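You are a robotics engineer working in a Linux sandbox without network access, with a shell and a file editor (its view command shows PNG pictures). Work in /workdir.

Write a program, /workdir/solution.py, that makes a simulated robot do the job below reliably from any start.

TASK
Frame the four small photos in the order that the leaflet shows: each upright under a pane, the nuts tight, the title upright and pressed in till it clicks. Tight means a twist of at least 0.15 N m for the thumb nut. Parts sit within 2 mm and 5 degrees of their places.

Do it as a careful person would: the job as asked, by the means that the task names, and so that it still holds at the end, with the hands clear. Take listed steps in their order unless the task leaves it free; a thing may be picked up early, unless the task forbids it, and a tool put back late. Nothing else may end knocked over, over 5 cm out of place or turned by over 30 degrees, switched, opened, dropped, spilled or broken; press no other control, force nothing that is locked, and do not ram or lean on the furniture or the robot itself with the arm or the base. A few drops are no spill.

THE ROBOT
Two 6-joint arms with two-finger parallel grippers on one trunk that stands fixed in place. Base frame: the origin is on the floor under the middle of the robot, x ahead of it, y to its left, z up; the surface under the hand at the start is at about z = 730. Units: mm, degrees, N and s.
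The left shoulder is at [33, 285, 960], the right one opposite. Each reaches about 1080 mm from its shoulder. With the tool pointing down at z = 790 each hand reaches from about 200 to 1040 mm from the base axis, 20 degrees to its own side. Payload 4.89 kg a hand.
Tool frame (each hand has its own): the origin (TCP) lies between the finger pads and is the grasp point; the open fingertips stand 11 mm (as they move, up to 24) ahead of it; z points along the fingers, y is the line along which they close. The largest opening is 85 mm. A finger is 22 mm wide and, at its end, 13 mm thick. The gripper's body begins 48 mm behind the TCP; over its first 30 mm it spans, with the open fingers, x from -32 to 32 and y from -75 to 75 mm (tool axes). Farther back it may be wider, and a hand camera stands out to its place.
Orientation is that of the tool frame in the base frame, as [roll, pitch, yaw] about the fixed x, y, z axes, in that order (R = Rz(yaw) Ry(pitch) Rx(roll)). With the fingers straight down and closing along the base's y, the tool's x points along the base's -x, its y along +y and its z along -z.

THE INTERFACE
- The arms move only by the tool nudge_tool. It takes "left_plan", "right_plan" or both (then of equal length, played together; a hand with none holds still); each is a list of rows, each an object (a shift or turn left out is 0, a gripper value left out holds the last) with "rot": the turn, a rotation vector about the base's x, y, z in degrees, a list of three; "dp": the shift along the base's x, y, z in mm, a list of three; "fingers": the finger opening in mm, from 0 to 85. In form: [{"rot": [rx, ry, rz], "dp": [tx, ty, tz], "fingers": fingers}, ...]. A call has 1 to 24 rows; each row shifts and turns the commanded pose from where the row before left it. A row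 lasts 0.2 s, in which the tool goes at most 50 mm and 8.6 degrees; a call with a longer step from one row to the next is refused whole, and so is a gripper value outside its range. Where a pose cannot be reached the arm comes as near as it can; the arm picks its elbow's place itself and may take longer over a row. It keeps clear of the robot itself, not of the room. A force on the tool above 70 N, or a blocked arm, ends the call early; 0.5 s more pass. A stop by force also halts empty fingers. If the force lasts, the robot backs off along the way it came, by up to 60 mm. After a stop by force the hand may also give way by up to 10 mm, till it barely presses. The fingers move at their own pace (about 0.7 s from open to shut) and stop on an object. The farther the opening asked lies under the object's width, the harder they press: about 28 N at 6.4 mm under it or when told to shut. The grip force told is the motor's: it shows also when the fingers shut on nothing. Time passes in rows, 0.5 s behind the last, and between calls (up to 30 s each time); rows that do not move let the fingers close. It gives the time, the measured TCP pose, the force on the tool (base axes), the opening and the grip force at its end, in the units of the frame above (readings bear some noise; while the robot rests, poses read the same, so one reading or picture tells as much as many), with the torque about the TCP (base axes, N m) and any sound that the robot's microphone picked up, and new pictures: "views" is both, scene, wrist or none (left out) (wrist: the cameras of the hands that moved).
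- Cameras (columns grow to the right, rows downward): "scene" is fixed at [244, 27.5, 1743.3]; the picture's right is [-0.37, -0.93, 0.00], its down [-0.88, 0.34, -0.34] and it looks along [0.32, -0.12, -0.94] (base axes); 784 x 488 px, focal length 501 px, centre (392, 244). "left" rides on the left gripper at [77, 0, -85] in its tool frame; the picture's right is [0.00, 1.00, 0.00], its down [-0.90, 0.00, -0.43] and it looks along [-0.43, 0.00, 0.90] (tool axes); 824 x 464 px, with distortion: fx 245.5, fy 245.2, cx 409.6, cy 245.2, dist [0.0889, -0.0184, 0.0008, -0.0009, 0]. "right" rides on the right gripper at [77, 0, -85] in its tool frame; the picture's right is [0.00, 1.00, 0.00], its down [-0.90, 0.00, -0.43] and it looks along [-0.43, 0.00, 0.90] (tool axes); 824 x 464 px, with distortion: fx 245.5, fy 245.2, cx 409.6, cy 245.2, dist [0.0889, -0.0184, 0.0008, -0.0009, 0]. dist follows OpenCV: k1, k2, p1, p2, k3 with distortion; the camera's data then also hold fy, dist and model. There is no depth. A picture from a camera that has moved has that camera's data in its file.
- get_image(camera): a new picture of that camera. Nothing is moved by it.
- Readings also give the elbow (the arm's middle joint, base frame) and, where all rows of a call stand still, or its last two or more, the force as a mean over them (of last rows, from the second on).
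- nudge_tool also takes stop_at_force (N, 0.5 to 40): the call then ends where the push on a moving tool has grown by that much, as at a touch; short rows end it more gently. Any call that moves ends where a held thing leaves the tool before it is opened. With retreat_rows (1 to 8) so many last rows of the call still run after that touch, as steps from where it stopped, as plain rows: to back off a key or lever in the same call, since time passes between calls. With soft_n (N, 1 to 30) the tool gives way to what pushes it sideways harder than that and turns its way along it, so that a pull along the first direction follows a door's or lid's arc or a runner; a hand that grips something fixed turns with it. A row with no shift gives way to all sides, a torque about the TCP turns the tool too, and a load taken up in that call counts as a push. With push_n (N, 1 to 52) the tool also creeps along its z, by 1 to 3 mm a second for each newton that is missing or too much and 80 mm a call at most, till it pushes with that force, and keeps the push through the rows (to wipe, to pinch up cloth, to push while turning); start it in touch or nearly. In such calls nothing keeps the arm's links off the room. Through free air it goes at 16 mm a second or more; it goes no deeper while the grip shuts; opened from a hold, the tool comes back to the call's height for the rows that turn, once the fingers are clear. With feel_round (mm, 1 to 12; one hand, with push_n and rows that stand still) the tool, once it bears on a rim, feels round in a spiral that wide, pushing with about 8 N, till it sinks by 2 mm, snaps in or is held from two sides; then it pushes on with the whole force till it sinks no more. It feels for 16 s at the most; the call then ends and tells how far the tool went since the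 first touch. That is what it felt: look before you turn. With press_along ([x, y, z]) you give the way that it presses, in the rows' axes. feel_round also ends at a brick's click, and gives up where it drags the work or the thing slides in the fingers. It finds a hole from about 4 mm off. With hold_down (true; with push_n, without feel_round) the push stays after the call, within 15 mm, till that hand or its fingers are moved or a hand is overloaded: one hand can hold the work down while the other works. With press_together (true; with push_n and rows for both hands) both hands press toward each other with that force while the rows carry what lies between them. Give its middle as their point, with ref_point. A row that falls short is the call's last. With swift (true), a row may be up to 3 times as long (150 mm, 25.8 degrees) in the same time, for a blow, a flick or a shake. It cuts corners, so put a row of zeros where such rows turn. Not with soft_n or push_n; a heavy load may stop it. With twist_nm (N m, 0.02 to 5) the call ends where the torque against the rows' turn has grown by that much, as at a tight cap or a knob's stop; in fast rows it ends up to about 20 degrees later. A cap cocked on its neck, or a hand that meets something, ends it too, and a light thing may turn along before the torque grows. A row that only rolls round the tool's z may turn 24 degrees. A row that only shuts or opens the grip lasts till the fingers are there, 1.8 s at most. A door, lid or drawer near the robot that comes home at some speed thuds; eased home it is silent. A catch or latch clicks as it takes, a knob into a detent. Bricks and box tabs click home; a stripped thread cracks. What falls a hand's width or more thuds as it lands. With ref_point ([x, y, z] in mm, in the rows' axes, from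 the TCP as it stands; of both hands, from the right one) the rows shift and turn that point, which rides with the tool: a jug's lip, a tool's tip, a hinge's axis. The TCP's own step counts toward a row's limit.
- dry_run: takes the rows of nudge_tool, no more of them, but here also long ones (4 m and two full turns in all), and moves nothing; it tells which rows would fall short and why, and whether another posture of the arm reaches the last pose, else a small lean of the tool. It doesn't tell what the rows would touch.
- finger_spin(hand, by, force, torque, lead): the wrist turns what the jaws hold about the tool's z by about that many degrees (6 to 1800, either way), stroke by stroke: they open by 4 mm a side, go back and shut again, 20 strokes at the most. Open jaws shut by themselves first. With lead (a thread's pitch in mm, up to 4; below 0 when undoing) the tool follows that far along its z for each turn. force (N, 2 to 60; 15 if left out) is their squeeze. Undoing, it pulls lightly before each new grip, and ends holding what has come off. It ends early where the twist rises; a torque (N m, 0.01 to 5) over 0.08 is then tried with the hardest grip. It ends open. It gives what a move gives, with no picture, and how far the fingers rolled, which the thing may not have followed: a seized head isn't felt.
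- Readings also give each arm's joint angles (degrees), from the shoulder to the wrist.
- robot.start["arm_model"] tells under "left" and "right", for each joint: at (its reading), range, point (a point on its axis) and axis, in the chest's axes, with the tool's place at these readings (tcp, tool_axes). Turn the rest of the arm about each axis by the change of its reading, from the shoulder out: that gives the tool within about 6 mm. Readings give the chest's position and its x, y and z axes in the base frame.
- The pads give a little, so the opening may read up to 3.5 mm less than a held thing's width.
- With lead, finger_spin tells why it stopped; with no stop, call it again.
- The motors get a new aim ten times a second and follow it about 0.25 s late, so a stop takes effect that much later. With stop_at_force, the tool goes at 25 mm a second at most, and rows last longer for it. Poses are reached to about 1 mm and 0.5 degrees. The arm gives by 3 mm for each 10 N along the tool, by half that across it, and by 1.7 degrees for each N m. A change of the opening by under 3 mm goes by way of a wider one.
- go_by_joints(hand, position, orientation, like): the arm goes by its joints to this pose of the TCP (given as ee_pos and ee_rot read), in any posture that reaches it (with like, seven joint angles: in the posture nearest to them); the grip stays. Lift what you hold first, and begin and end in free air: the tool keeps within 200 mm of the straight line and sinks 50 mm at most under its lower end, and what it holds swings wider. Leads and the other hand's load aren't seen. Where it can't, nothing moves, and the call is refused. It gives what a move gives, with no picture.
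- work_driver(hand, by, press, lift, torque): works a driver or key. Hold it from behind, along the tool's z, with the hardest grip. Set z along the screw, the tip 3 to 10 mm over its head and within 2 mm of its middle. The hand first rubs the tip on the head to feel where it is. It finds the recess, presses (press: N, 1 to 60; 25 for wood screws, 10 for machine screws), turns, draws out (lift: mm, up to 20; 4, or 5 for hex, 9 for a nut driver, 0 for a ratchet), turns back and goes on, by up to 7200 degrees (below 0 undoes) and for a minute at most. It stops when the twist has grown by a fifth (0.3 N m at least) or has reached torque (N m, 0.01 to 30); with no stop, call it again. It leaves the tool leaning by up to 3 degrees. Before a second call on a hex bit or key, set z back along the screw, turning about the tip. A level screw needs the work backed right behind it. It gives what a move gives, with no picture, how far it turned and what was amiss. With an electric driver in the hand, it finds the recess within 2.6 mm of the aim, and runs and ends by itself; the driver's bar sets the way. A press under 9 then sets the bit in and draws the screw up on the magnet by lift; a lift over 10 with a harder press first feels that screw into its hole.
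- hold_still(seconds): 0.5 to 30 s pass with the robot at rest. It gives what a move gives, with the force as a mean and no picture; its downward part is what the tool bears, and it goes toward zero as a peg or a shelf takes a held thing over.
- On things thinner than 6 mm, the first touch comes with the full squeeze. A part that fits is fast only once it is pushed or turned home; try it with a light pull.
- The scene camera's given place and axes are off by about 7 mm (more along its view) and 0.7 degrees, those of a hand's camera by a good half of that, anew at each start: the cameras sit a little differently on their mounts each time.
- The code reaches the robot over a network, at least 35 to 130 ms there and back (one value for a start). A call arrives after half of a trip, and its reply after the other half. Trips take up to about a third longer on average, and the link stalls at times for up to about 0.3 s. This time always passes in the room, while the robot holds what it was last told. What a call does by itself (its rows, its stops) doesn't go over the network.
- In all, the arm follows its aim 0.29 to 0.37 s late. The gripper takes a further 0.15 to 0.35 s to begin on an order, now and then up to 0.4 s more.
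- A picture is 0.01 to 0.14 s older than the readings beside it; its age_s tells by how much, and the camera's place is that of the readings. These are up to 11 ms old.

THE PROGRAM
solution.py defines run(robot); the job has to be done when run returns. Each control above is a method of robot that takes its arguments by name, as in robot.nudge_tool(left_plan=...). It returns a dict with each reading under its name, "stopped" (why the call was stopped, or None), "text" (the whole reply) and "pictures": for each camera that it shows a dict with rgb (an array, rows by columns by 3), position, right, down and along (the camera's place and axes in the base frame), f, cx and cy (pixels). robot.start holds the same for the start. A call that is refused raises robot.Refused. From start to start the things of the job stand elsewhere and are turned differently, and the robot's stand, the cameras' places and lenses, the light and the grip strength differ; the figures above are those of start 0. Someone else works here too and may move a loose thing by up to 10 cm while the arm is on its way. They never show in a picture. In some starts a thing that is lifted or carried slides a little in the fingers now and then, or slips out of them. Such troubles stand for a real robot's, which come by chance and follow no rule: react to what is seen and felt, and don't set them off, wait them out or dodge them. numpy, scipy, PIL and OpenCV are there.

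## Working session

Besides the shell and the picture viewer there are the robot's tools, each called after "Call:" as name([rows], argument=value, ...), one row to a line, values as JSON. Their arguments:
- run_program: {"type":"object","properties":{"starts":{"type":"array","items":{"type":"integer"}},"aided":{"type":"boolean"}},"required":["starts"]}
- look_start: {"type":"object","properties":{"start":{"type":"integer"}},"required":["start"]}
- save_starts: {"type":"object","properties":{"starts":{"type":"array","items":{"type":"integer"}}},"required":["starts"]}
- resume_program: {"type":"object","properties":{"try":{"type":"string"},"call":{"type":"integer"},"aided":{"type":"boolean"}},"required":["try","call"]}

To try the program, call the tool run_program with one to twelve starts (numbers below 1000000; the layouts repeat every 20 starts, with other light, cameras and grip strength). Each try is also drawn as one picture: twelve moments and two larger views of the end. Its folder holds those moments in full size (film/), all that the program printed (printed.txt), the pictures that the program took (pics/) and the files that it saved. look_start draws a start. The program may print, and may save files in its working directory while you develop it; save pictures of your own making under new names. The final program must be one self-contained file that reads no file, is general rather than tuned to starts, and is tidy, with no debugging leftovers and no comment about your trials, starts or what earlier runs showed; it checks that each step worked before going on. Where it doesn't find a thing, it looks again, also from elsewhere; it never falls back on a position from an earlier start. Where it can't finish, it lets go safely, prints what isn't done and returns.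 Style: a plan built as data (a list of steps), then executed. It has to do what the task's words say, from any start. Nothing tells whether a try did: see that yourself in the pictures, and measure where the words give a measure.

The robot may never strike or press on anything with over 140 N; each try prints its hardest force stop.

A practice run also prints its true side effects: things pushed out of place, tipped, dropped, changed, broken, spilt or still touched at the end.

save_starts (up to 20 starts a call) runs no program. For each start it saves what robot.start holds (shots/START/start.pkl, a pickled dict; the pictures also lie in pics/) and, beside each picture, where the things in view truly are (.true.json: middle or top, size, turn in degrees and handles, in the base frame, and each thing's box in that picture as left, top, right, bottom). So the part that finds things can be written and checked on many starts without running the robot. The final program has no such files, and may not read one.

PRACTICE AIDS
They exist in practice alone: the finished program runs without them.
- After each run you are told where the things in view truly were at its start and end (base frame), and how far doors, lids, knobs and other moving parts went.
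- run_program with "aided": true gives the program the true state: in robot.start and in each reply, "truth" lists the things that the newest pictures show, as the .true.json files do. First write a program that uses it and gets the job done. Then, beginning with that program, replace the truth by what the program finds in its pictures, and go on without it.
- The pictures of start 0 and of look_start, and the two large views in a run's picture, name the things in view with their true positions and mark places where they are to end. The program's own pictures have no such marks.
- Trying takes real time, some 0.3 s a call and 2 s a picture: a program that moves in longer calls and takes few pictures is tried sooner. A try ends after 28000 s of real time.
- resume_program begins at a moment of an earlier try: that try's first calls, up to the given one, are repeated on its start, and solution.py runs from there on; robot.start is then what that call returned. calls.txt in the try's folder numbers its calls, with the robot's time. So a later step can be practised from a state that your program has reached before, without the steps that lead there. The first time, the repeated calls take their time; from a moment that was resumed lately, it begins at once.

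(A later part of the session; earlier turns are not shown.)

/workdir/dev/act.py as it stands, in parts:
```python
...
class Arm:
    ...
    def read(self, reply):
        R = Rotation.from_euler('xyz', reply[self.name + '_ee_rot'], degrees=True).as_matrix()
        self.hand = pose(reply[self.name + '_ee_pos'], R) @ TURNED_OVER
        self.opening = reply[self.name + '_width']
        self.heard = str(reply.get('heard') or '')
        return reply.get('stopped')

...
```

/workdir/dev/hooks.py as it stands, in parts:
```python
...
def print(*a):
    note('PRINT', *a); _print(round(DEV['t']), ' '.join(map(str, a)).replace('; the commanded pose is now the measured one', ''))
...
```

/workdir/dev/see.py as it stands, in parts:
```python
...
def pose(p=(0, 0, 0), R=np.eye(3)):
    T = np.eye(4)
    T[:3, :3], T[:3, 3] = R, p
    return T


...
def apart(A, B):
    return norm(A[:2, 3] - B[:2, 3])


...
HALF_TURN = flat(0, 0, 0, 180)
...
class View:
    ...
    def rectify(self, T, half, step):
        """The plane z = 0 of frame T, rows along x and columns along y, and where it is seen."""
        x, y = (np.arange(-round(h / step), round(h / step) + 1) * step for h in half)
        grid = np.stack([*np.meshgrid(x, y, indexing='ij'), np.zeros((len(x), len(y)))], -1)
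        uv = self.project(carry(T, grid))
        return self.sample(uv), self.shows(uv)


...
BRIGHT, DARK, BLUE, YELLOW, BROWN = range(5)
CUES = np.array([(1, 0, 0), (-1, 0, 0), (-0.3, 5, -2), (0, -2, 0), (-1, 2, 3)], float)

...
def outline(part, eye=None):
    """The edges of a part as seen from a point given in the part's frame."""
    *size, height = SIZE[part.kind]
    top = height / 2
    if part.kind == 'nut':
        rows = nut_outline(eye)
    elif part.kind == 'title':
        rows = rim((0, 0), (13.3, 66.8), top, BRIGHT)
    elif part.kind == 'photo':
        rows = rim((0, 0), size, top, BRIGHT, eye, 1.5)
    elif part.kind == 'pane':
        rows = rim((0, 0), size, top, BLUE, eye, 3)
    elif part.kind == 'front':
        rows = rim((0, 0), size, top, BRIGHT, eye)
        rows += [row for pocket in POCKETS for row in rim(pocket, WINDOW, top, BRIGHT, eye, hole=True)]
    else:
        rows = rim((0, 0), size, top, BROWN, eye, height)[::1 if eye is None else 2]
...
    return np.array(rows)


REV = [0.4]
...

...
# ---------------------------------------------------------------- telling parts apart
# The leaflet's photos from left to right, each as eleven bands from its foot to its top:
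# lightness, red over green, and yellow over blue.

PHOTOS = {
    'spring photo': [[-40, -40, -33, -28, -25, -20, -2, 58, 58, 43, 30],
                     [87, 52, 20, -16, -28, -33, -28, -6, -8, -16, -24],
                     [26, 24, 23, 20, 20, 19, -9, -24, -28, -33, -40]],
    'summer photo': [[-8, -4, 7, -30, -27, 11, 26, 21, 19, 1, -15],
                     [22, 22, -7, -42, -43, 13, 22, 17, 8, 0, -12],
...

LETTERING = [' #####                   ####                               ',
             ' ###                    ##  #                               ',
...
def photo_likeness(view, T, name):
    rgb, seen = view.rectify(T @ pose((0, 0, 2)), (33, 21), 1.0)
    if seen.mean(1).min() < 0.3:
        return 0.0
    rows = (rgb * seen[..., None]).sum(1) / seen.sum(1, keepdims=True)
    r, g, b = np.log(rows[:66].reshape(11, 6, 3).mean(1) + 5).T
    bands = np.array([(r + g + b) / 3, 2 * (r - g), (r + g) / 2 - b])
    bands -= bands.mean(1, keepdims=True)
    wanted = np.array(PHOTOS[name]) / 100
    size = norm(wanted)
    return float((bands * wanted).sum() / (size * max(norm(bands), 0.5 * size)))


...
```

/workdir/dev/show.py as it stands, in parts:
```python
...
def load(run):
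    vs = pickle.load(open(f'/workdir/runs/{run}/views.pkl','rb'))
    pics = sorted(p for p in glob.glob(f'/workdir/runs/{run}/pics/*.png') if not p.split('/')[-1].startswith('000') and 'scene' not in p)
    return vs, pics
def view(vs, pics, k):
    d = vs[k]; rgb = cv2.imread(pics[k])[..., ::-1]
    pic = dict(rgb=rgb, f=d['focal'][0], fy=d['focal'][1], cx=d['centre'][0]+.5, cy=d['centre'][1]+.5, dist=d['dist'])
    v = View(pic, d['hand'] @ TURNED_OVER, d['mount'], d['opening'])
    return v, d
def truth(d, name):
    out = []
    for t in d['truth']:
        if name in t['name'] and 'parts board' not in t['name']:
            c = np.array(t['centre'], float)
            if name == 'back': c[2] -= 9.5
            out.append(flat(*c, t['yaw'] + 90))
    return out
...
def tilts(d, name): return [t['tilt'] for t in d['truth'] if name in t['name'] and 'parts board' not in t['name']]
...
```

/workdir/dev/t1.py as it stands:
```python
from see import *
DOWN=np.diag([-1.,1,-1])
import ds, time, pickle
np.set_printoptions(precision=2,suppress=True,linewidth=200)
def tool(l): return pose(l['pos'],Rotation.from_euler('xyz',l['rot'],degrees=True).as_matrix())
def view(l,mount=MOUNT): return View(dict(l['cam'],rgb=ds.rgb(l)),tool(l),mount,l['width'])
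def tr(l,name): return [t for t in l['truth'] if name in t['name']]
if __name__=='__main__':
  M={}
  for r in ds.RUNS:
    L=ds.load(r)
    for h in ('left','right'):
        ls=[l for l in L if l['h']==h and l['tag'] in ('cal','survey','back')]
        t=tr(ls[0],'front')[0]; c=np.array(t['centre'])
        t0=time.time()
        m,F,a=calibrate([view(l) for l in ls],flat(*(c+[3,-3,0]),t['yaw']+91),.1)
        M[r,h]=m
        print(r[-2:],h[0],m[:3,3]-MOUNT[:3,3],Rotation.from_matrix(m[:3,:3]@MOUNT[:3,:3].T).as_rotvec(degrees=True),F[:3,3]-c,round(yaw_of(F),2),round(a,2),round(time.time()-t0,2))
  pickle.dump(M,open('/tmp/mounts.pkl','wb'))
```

```bash
cd /workdir/dev; python - <<'EOF'
s = open('see.py').read()
s = s.replace("(-0.3, 5, -2)", "(-0.5, 5, -2)")
s = s.replace("    if part.kind == 'photo':\n        step = np.maximum(step, -REV[0] * step)\n", "").replace("REV = [0.4]\n", "")
s = s.replace('''    rgb, seen = view.rectify(T @ pose((0, 0, 2)), (33, 21), 1.0)
    if seen.mean(1).min() < 0.3:
        return 0.0
    rows = (rgb * seen[..., None]).sum(1) / seen.sum(1, keepdims=True)
    r, g, b = np.log(rows[:66].reshape(11, 6, 3).mean(1) + 5).T
''', '''    rgb, seen = view.rectify(T @ pose((0, 0, 2)), (27, 18), 1.0)
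    if seen.mean(1).min() < 0.3:
        return 0.0
    rows = (rgb * seen[..., None]).sum(1) / seen.sum(1, keepdims=True)
    r, g, b = np.log(rows[:54].reshape(9, 6, 3).mean(1) + 5).T
''')
import re, numpy as np
ns = {}; exec(s[s.index("PHOTOS = {"):s.index("LETTERING = ")], ns)
txt = "PHOTOS = {\n"
for i, (k, v) in enumerate(ns['PHOTOS'].items()):
    a = np.array(v)[:, 1:-1]; a = (a - a.mean(1, keepdims=True)).round().astype(int).tolist()
    pre = f"    '{k}': ["; txt += pre + (",\n" + " " * len(pre)).join(map(str, a)) + ("],\n" if i < 3 else "]}\n\n")
s = s.replace(s[s.index("PHOTOS = {"):s.index("LETTERING = ")], txt).replace("as eleven bands", "as nine bands")
open('see.py','w').write(s)
EOF
sed -n 1,16p t4.py; cat > e3.py <<'EOF'
import sys; sys.path.insert(0,'/workdir/dev')
from show import *
from collections import defaultdict
np.set_printoptions(precision=2, suppress=True)
N={'poppy':'spring photo','beach':'summer photo','autumn':'fall photo','snow':'winter photo'}
own=defaultdict(list); oth=defaultdict(list)
for run in sorted(p.split('/')[-1] for p in glob.glob('/workdir/runs/01[1-9]*')):
    vs,pics=load(run); seen=set()
    for k,d in enumerate(vs):
        if k<13 or d['held']: continue
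        v=None
        for key,name in list(N.items())+[('pane',None)]:
            for T,tl in zip(truth(d,key),tilts(d,key)):
                if apart(T,d['hand'])>60 or tl>2: continue
                if key=='pane' and any(apart(T,U)<45 for U in truth(d,'photo')): continue
                sig=(key,*(T[:3,3]/6).round(),round(d['hand'][2,3]/40))
                if sig in seen: continue
                seen.add(sig); v=v or view(vs,pics,k)[0]
                for n in PHOTOS:
                    for f,U in enumerate((T,T@HALF_TURN)):
                        x=photo_likeness(v,U,n)
                        (own[n] if n==name and not f else oth[n,key=='pane']).append(x)
                        if n==name and not f and x<0.9: print(run,k,n,round(x,2),T[:3,3],d['hand'][:3,3].round())
for n in PHOTOS: print(n,len(own[n]),np.percentile(own[n],[0,10,50]),'others',np.max(oth[n,False]).round(2),'panes',np.max(oth[n,True]).round(2))
EOF
python e3.py
```

```text
from t1 import *
import sys
M=pickle.load(open('/tmp/mounts.pkl','rb'))
def kind_of(n): return [k for k in ('photo','pane','nut','title','back','front') if k in n][0]
def near(l,name):
    p=np.array(l['pos'][:2]); ts=tr(l,name)
    return min(ts,key=lambda t:np.linalg.norm(np.array(t['centre'][:2])-p))
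def rv(T): return Rotation.from_matrix(T[:3,:3]).as_rotvec(degrees=True)
if __name__=='__main__':
  S={}
  for r in ds.RUNS:
    L=ds.load(r)
    for i,l in enumerate(L):
        if i and l['tag']==L[i-1]['tag'] and l['tag'] not in('cal','survey','back') and l['pos'][2]<L[i-1]['pos'][2]-20:
            t=near(l,l['tag']); k=kind_of(l['tag']); c=np.array(t['centre'])
            if t['tilt']: continue
011_start1 66 fall photo 0.85 [608.  -6. 751.] [602.  23. 861.]
spring photo 26 [1. 1. 1.] others 0.77 panes 0.54
summer photo 43 [0.92 0.98 1.  ] others 0.31 panes 0.39
fall photo 44 [0.85 0.99 1.  ] others 0.75 panes 0.64
winter photo 39 [0.91 0.96 0.99] others 0.45 panes 0.47
```

```bash
cd /workdir/dev; wc -l see.py act.py hooks.py; cat mk.sh; cat see.py
```

```text
  449 see.py
  794 act.py
   96 hooks.py
 1339 total
#!/bin/bash
# usage: mk.sh final | mk.sh dev QUICK "SKIPLIST" CAP TRIES
cd /workdir/dev
if [ "$1" = final ]; then cat see.py act.py > ../solution.py
else (cat see.py act.py; echo; echo "QUICK = ${2:-0}; SKIP = [${3}]; CAP = ${4:-1200}; DEV_TRIES = ${5:-4}"; cat hooks.py) > ../solution.py; fi
python -c "import sys; sys.path.insert(0,'/workdir'); import solution"
"""Frames four photos: photos, panes, front, thumb nuts and title, in the leaflet's order."""
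import re
from collections import namedtuple

import cv2
import numpy as np
from numpy.linalg import inv, norm
from scipy.ndimage import gaussian_filter1d
from scipy.spatial.transform import Rotation

# ---------------------------------------------------------------- the kit and the robot
# A part's frame has its origin in the part's middle, x toward the top of the picture,
# y to the picture's left and z out of the face. Lengths are mm, angles degrees.

SIZE = {'back': (130, 320, 18), 'front': (130, 320, 10), 'photo': (72, 50, 4),
        'pane': (72, 50, 4), 'title': (16, 70, 12), 'nut': (22, 22, 10)}
POCKETS = [(7, 108), (7, 36), (7, -36), (7, -108)]
POCKET = (72.8, 50.8)
CHANNEL = (7, 0), (28, 300)
WINDOW = (64, 42)
STUDS = [(53, 148), (-53, -148), (-53, 148), (53, -148)]
SLOT = (-46, 0)
LABEL = (-49, 0), (11, 60.5)
SEASON_LABEL = 30.5, (13.8, 42)

# What a part shows from above, as rectangles (middle, size, height) of which the later lie over the earlier.
RELIEF = {kind: [((0, 0), size[:2], size[2] / 2)] for kind, size in SIZE.items()}
RELIEF['back'] += [*[(p, POCKET, 1) for p in POCKETS], (*CHANNEL, -4), *[(s, (7, 7), 28) for s in STUDS]]
RELIEF['front'] += [*[(p, WINDOW, -99) for p in POCKETS], (SLOT, SIZE['title'][:2], 0)]

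# The parts board with the rests that are fixed to it, and its middle as seen from the front that lies on it.
TRAY_SIZE = (350, 800)
TRAY_RELIEF = [((0, 0), (9999, 9999), -9), ((0, 0), TRAY_SIZE, 0), *[((-95, y), (124, 10), 10) for y in (72, -72)],
               *[((x, y), (52, 32), 10) for x in (0, -110) for y in (335, 240, -240, -335)]]
TRAY_FROM_FRONT = (95, 0, -15)

TIP = ([0, 20, 28.3, 40.2, 50.3, 60.4, 70.4, 85.3], [24.1, 24.2, 23.6, 22.3, 20.9, 18.9, 16.4, 11.0])


# ---------------------------------------------------------------- poses

def turn(*rotvec):
    return Rotation.from_rotvec(np.ravel(rotvec), degrees=True).as_matrix()


def pose(p=(0, 0, 0), R=np.eye(3)):
    T = np.eye(4)
    T[:3, :3], T[:3, 3] = R, p
    return T


def flat(x, y, z, yaw=0.0):
    return pose((x, y, z), turn(0, 0, yaw))


def carry(T, points):
    return np.asarray(points, float) @ T[:3, :3].T + T[:3, 3]


def shifted(T, change):
    """T moved by change[:3] and turned about its own origin by change[3:], in the outer axes."""
    return pose(T[:3, 3] + change[:3], turn(change[3:]) @ T[:3, :3])


def yaw_of(T):
    return np.degrees(np.arctan2(T[1, 0] - T[0, 1], T[0, 0] + T[1, 1]))


def tilt_of(T):
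    return np.degrees(np.arccos(np.clip(T[2, 2], -1, 1)))


def wrap(angle, period=360):
    return (angle + period / 2) % period - period / 2


def raised(T, height):
    return pose(T[:3, 3] + (0, 0, height), T[:3, :3])


def levelled(T):
    return flat(*T[:3, 3], yaw_of(T))


def apart(A, B):
    return norm(A[:2, 3] - B[:2, 3])


def inside(points, middle, size):
    return (np.abs(points[..., :2] - middle) < np.divide(size[:2], 2)).all(-1)


def heights(points, T, relief):
    """The height over each point of a relief that lies at T."""
    local = carry(inv(levelled(T)), points)
    z = np.full(local.shape[:-1], -99.0)
    for middle, size, top in relief:
        z[inside(local, middle, size)] = top
    return T[2, 3] + z


def tip(opening):
    """How far the fingertips stand ahead of the TCP."""
    return float(np.interp(opening, *TIP))


# A hand's pose is that of its tool turned over, so that a hand with no tilt points straight down.
TURNED_OVER = pose(R=turn(0, 180, 0))
HALF_TURN = flat(0, 0, 0, 180)
MOUNT = pose((77, 0, -85), Rotation.from_euler('zy', [90, -25.5], degrees=True).as_matrix())


# ---------------------------------------------------------------- pictures

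class View:
    """A picture with its camera's pose and a mask of what the hand leaves free."""

    def __init__(self, picture, tool, mount, opening):
        self.rgb = np.asarray(picture['rgb'], np.float32)
        self.focal = np.array([picture['f'], picture.get('fy', picture['f'])])
        self.centre = np.array([picture['cx'], picture['cy']]) - 0.5
        self.dist = picture.get('dist', np.zeros(5))
        self.free = np.zeros(self.rgb.shape[:2], np.uint8)
        self.free[4:-4, 4:-4] = 1
        self.tool, self.camera = tool, tool @ mount
        self.hide_hand(opening)
        self.candidates = {}

    def project(self, points):
        q = (points - self.camera[:3, 3]) @ self.camera[:3, :3]
        x, y = (np.clip(q[..., i] / np.maximum(q[..., 2], 1.0), -m, m) for i, m in ((0, 1.7), (1, 1.1)))
        k1, k2, p1, p2, _ = self.dist
        r2 = x * x + y * y
        gain = 1 + k1 * r2 + k2 * r2 * r2
        return np.stack([x * gain + 2 * p1 * x * y + p2 * (r2 + 2 * x * x),
                         y * gain + 2 * p2 * x * y + p1 * (r2 + 2 * y * y)], -1) * self.focal + self.centre

    def hide(self, corners):
        hull = cv2.convexHull(self.project(corners).round().astype(np.int32))
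        cv2.fillConvexPoly(self.free, hull, 0)

    def hide_part(self, kind, T):
        half = np.array(SIZE[kind]) / 2 + 2
        self.hide(carry(T, [half * (x, y, z) for x in (-1, 1) for y in (-1, 1) for z in (-1, 1)]))

    def hide_hand(self, opening):
        a, t = opening / 2, tip(opening)
        finger = 12.5, [(a - 1, t + 1), (a + 9, t + 1), (a + 15, t - 12), (a + 15, t - 45), (a - 1, t - 45)]
        links = 20, [(a + 1, t - 42), (a + 30, t - 44), (a + 34, t - 65), (70, -50), (76, -70), (a / 3, -70)]
        body = 36, [(0, -62), (30, -62), (30, -75), (0, -75)]
        for half, outline in finger, links, body:
            for side in 1, -1:
                self.hide(carry(self.tool, [(x, side * y, z) for x in (-half, half) for y, z in outline]))

    def sample(self, uv):
        uv = uv.astype(np.float32)
        return cv2.remap(self.rgb, uv[..., 0], uv[..., 1], cv2.INTER_LINEAR, borderMode=cv2.BORDER_REPLICATE)

    def shows(self, uv):
        u, v = (np.clip(uv[..., i].round().astype(int), 0, self.free.shape[1 - i] - 1) for i in (0, 1))
        return self.free[v, u] > 0

    def rectify(self, T, half, step):
        """The plane z = 0 of frame T, rows along x and columns along y, and where it is seen."""
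        x, y = (np.arange(-round(h / step), round(h / step) + 1) * step for h in half)
        grid = np.stack([*np.meshgrid(x, y, indexing='ij'), np.zeros((len(x), len(y)))], -1)
        uv = self.project(carry(T, grid))
        return self.sample(uv), self.shows(uv)


# ---------------------------------------------------------------- edge models
# An edge sample is a row: point, outward normal, tangent, and the cue that is higher inside.
# A cue is a mix of lightness, blue and red.

BRIGHT, DARK, BLUE, YELLOW, BROWN = range(5)
CUES = np.array([(1, 0, 0), (-1, 0, 0), (-0.5, 5, -2), (0, -2, 0), (-1, 2, 3)], float)


def rim(centre, size, z, cue, eye=None, depth=0, hole=False):
    """Samples round a rectangle. Where the eye sees a side wall, the outline is that wall's foot."""
    rows = []
    for axis, sign in (0, 1), (0, -1), (1, 1), (1, -1):
        n, t = np.eye(3)[axis] * sign, np.eye(3)[1 - axis]
        middle = np.array([*centre, z]) + n * size[axis] / 2
        n = -n if hole else n
        if eye is not None and (eye - middle) @ n > 0:
            if not depth:
                continue
            middle[2] -= depth
        span = size[1 - axis] / 2 - 3
        for s in np.linspace(-span, span, max(3, int(span / (2 if span < 40 else 4)))):
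            rows.append([*(middle + t * s), *n, *t, cue])
    return rows


def nut_outline(eye):
    rows, face = [], 5 * np.sign(eye[2])
    for a in np.radians(np.arange(0, 360, 12)):
        n, t = np.array([np.cos(a), np.sin(a), 0]), np.array([-np.sin(a), np.cos(a), 0])
        radius, z = (10.4, -face) if (eye - 11 * n) @ n > 0 else (10.8, face)
        rows.append([*(radius * n + (0, 0, 0.9 * z)), *(n + (0, 0, z / 5)) / 2 ** 0.5, *t * 0.4, YELLOW])
        if len(rows) % 3 == 0 and abs(eye[2]) > 0.4 * norm(eye):
            rows.append([*(3.2 * n + (0, 0, face)), *n, *t * 0.2, DARK])
    for side in 1, -1:
        a = np.arctan2(eye[1], eye[0]) + side * np.arccos(11 / max(11, np.hypot(*eye[:2])))
        n = np.array([np.cos(a), np.sin(a), 0])
        if abs(eye[2]) < 0.9 * norm(eye):
            rows += [[*(11 * n + (0, 0, z)), *n, 0, 0, 0.5, YELLOW] for z in (-2, 2)]
    return rows


def pocket_marks(eye, layers):
    """The edges that each pocket shows: of its label, of its photo, or, with a pane in it, of its mouth."""
    rows = []
    for pocket, count in zip(POCKETS, layers):
        label = rim((SEASON_LABEL[0], pocket[1]), SEASON_LABEL[1], 1, BRIGHT)
        marks = np.array(rim(pocket, SIZE['photo'][:2], 1 + 4 * count, BRIGHT) if count else label)
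        if eye is not None and count < 2:
            beside = marks[:, :3] + marks[:, 3:6] * (0.2 if count else 1.5)
            mouth = beside + (eye - beside) * (9 - beside[:, 2:]) / (eye[2] - beside[:, 2:])
            hidden = ~inside(mouth, pocket, POCKET)
            marks[hidden, 2] = 9
            marks = marks[~hidden | (count > 0)]
        rows += marks[marks[:, 0] > CHANNEL[0][0] + CHANNEL[1][0] / 2 + 2].tolist()
    return rows


def outline(part, eye=None):
    """The edges of a part as seen from a point given in the part's frame."""
    *size, height = SIZE[part.kind]
    top = height / 2
    if part.kind == 'nut':
        rows = nut_outline(eye)
    elif part.kind == 'title':
        rows = rim((0, 0), (13.3, 66.8), top, BRIGHT)
    elif part.kind == 'photo':
        rows = rim((0, 0), size, top, BRIGHT, eye, 1.5)
    elif part.kind == 'pane':
        rows = rim((0, 0), size, top, BLUE, eye, 3)
    elif part.kind == 'front':
        rows = rim((0, 0), size, top, BRIGHT, eye)
        rows += [row for pocket in POCKETS for row in rim(pocket, WINDOW, top, BRIGHT, eye, hole=True)]
    else:
        rows = rim((0, 0), size, top, BROWN, eye, height)[::1 if eye is None else 2]
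        rows += rim(*LABEL, top, BRIGHT) + pocket_marks(eye, part.layers)
    return np.array(rows)


Edges = namedtuple('Edges', 'points uv across strength count')


def find_edges(view, part, T, reach):
    """Searches across each model edge, up to reach pixels, for the strongest step of its cue."""
    edges = outline(part, carry(inv(T), view.camera[:3, 3]))
    points, cue = edges[:, :3], edges[:, 9].astype(int)
    uv = view.project(carry(T, points))
    along = view.project(carry(T, points + edges[:, 6:9])) - uv
    out = view.project(carry(T, points + 0.1 * edges[:, 3:6])) - uv
    normal = along[:, ::-1] * (1, -1) / (norm(along, axis=1, keepdims=True) + 1e-9)
    normal *= np.sign((out * normal).sum(1, keepdims=True))
    s = np.arange(-reach - 3, reach + 3.1, 0.5)
    line = uv[:, None] + normal[:, None] * s[:, None]
    rgb = np.mean([view.sample(line + k * along[:, None]) for k in (-1.5, -0.5, 0.5, 1.5)], 0)
    seen = view.shows(line[:, len(s) // 2 + np.array([-4, 0, 4])]).all(1)
    outside = rgb[:, -4:].mean(1, keepdims=True) + 1
    light, warm = rgb.mean(-1), rgb[..., :2].mean(-1)
    blue = rgb[..., 2] - warm * outside[..., 2] / outside[..., :2].mean(-1)
    red = rgb[..., 0] - rgb[..., 1] * outside[..., 0] / outside[..., 1]
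    signal = (np.stack([light, blue, red], -1) * CUES[cue][:, None]).sum(-1)
    step = -2 * gaussian_filter1d(signal, 1.6, axis=1, order=1) / (light.mean(1, keepdims=True) + 10)
    step *= view.shows(line)
    k = (step[:, 6:-6] * (1 - 0.3 * (s[6:-6] / reach) ** 2)).argmax(1) + 6
    a, b, c = (step[np.arange(len(k)), k + d] for d in (-1, 0, 1))
    offset = s[k] + 0.5 * np.clip((a - c) / np.minimum(2 * (a - 2 * b + c), -1e-6), -1, 1)
    strength = np.clip(b / 0.06 - 0.3, 0, 1) * (b >= 0.95 * np.maximum(a, c))
    return Edges(points[seen], (uv + normal * offset[:, None])[seen], normal[seen], strength[seen], len(edges))


def misfit(view, T, edges):
    return ((view.project(carry(T, edges.points)) - edges.uv) * edges.across).sum(1)


def minimise(residuals, weights, x, freedom, tolerance):
    """Robust Gauss-Newton steps; freedom is how far each unknown may be expected to stray from zero."""
    for _ in range(3):
        r = residuals(x)
        J = np.stack([(residuals(x + 0.02 * e) - r) / 0.02 for e in np.eye(len(x))], 1)
        change = np.zeros(len(x))
        for _ in range(3):
            w = weights / (1 + ((r + J @ change) / tolerance) ** 2)
            stiffness = 1 / np.square(freedom)
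            change = -np.linalg.solve(J.T @ (J * w[:, None]) + np.diag(stiffness), J.T @ (w * r) + stiffness * x)
        x = x + change
    return x


LYING = (50, 50, 0.01, 0.01, 0.01, 50)
LEVEL = (50, 50, 30, 0.01, 0.01, 50)
ANYHOW = (50, 50, 30, 30, 30, 50)


def fit(views, part, guess, freedom=LYING, reaches=(8, 4, 2.5)):
    """Fits a part's edges to pictures. Gives its pose, the share of the seen edges that agree
    with it, and the share of its edges that are in sight."""
    x = np.zeros(6)
    for reach in reaches:
        found = [find_edges(v, part, shifted(guess, x), reach) for v in views]
        weights = np.concatenate([edges.strength for edges in found])
        if len(weights) < 8:
            return guess, 0.0, 0.0

        def residuals(x):
            T = shifted(guess, x)
            return np.concatenate([misfit(v, T, edges) for v, edges in zip(views, found)])

        x = minimise(residuals, weights, x, freedom, reach / 4)
    agreement = np.mean(weights / (1 + residuals(x) ** 4))
    return shifted(guess, x), agreement, len(weights) / sum(edges.count for edges in found)


def fit_nut(views, nut, guess):
    """Fits a nut that may lie flat, lean on an edge or stand on its rim."""
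    leans = [(0, 0)] + [(40, a) for a in range(0, 360, 45)] + [(90, a) for a in range(0, 180, 30)]
    starts = [pose(guess[:3, 3], turn(0, 0, way) @ turn(0, lean, 0)) for lean, way in leans]
    fits = [fit(views, nut, T, (8, 8, 5, 25, 25, 25), (7, 4, 2.5, 2)) for T in starts]
    T, agreement, in_sight = max(fits, key=lambda f: f[1])
    axis = T[:3, 2] * np.sign(T[2, 2])
    lean, way = np.degrees([np.arccos(min(axis[2], 1)), np.arctan2(axis[1], axis[0])])
    return pose(T[:3, 3], turn(0, 0, way) @ turn(0, lean, 0)), agreement, in_sight


def calibrate(views, front, guess, height_doubt):
    """The camera's pose on the hand and the front's pose, from several views of the front."""
    x, seen = np.zeros(10), []

    def unpack(x):
        return shifted(MOUNT, x[:6]), shifted(guess, np.r_[x[6:9], 0, 0, x[9]])

    def residuals(x):
        mount, T = unpack(x)
        for view in views:
            view.camera = view.tool @ mount
        return np.concatenate([misfit(v, T, edges) for v, edges in zip(views, seen)])

    for view in views:
        own = fit([view], front, guess, LEVEL, (14, 8, 4))[0]
        own = fit([view], front, own, ANYHOW, (4, 2.5))[0]
        seen.append(find_edges(view, front, own, 2.5))
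    weights = np.concatenate([edges.strength for edges in seen])
    for tolerance in 10, 3, 1, 0.4:
        x = minimise(residuals, weights, x, (20, 20, 20, 2, 2, 2, 99, 99, height_doubt, 99), tolerance)
    agreement = np.mean(weights / (1 + residuals(x) ** 4))
    return *unpack(x), agreement


# ---------------------------------------------------------------- telling parts apart
# The leaflet's photos from left to right, each as nine bands from its foot to its top:
# lightness, red over green, and yellow over blue.

PHOTOS = {
    'spring photo': [[-41, -34, -29, -26, -21, -3, 57, 57, 42],
                     [59, 27, -9, -21, -26, -21, 1, -1, -9],
                     [23, 22, 19, 19, 18, -10, -25, -29, -34]],
    'summer photo': [[-7, 4, -33, -30, 8, 23, 18, 16, -2],
                     [23, -6, -41, -42, 14, 23, 18, 9, 1],
                     [22, -1, -25, -26, 9, 16, 10, 3, -5]],
    'fall photo': [[-36, -32, -25, -15, -9, 4, 15, 45, 49],
                   [18, 24, 17, 17, 17, -3, -17, -30, -39],
                   [14, 16, 16, 19, 19, -5, -19, -27, -34]],
    'winter photo': [[4, 5, 11, -15, -25, 3, 14, 11, -5],
                     [0, -1, -1, -4, -7, 1, 6, 3, -1],
                     [2, 1, 1, 0, -4, -1, 4, 2, -2]]}

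LETTERING = [' #####                   ####                               ',
             ' ###                    ##  #                               ',
             ' ###    #         ###   ###     #   #    #    #   ###   ##  ',
             ' ##### ###### ## ####    #### ###### ## ### ########## #### ',
             ' ###  ## ####  # ##        ######### ## ###### ## #  # #### ',
             ' ###  ## #### ## ##     ##  ####  ## #### #### ## # #### ## ',
             ' ###   ###  ########    #####  ### #### ###  ### ########## ']


def photo_likeness(view, T, name):
    rgb, seen = view.rectify(T @ pose((0, 0, 2)), (27, 18), 1.0)
    if seen.mean(1).min() < 0.3:
        return 0.0
    rows = (rgb * seen[..., None]).sum(1) / seen.sum(1, keepdims=True)
    r, g, b = np.log(rows[:54].reshape(9, 6, 3).mean(1) + 5).T
    bands = np.array([(r + g + b) / 3, 2 * (r - g), (r + g) / 2 - b])
    bands -= bands.mean(1, keepdims=True)
    wanted = np.array(PHOTOS[name]) / 100
    size = norm(wanted)
    return float((bands * wanted).sum() / (size * max(norm(bands), 0.5 * size)))


def title_likeness(view, T):
    face = view.rectify(T @ pose((0, 0, 6)), (5.5, 32), 0.5)[0][::-1, ::-1, :2].mean(-1)
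    ink = cv2.GaussianBlur(cv2.dilate(face, np.ones((5, 5))), (0, 0), 2) - face
    ink /= cv2.blur(ink, (21, 23)) + 1
    letters = np.pad(np.array([[c == '#' for c in row] for row in LETTERING], np.float32), ((1, 1), (0, 0)))
    letters = cv2.GaussianBlur(cv2.resize(letters, None, fx=2, fy=2), (0, 0), 1)
    ink, letters = (a - a.mean(1, keepdims=True) * 0.5 for a in (ink, letters))
    return float(cv2.matchTemplate(ink, letters, cv2.TM_CCOEFF_NORMED).max())


def yellowness(rgb):
    return np.log((rgb[..., :2].mean(-1) + 8) / (rgb[..., 2] + 8))


def candidates(view, part, middle, half):
    """Rough poses of things with the part's outline that lie level at about the height of middle."""
    kind = part.kind
    step = 4.0 if kind in ('front', 'back') else 2.0
    rgb, seen = view.rectify(pose(np.add(middle, (0, 0, SIZE[kind][2] / 2))), half, step / 2)
    rgb = cv2.GaussianBlur(rgb, (0, 0), 1)[::2, ::2]
    seen = cv2.erode(seen[::2, ::2].astype(np.uint8), np.ones((3, 3)))
    if kind == 'nut':
        yellow = yellowness(rgb)
        ground = cv2.medianBlur(np.clip(yellow * 100 + 80, 0, 255).astype(np.uint8), 23) / 100 - 0.8
        best = cv2.GaussianBlur(np.clip(yellow - ground, 0, 0.4), (0, 0), 2.5) * seen / 0.4
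        yaws = np.zeros_like(best)
    else:
        r, g, b = np.log(rgb + 10).transpose(2, 0, 1)
        slopes = [complex_slope(c) for c in ((r + g + b) / 3, 3 * (r - b), 3 * (r - g))]
        field = sum(s * s for s in slopes) / (sum(abs(s) ** 2 for s in slopes) + 0.07 ** 2) * seen
        edges = outline(part)
        angles = np.arange(0, 360, 3) if step > 2 else np.arange(0, 180, 6)
        scores = np.array([outline_score(field, carry(flat(0, 0, 0, a), edges[:, :3]) / step,
                                         carry(flat(0, 0, 0, a), edges[:, 3:6])) for a in angles])
        best, yaws = scores.max(0), angles[scores.argmax(0)]
    peaks = np.argwhere((best >= cv2.dilate(best, np.ones((9, 9)))) & (best > 0.25))
    peaks = sorted(peaks, key=lambda p: -best[tuple(p)])[:12]
    corner = np.array(middle[:2]) - np.round(np.divide(half, step / 2)) * step / 2
    return [(flat(*(corner + p * step), middle[2], yaws[tuple(p)]), best[tuple(p)]) for p in peaks]


def complex_slope(channel):
    rows, columns = np.gradient(channel)
    return rows + 1j * columns


def outline_score(field, points, normals):
    """How well the edge directions in field follow an outline, for each place of its middle."""
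    radius = int(np.abs(points[:, :2]).max()) + 2
    kernel = np.zeros((2 * radius + 1,) * 2, complex)
    np.add.at(kernel, tuple(np.round(points[:, :2]).astype(int).T + radius), (normals[:, 0] + 1j * normals[:, 1]) ** 2)
    parts = [cv2.filter2D(f(field).astype(np.float32), -1, f(kernel).astype(np.float32),
                          borderType=cv2.BORDER_CONSTANT) for f in (np.real, np.imag)]
    return (parts[0] + parts[1]) / len(points)
```

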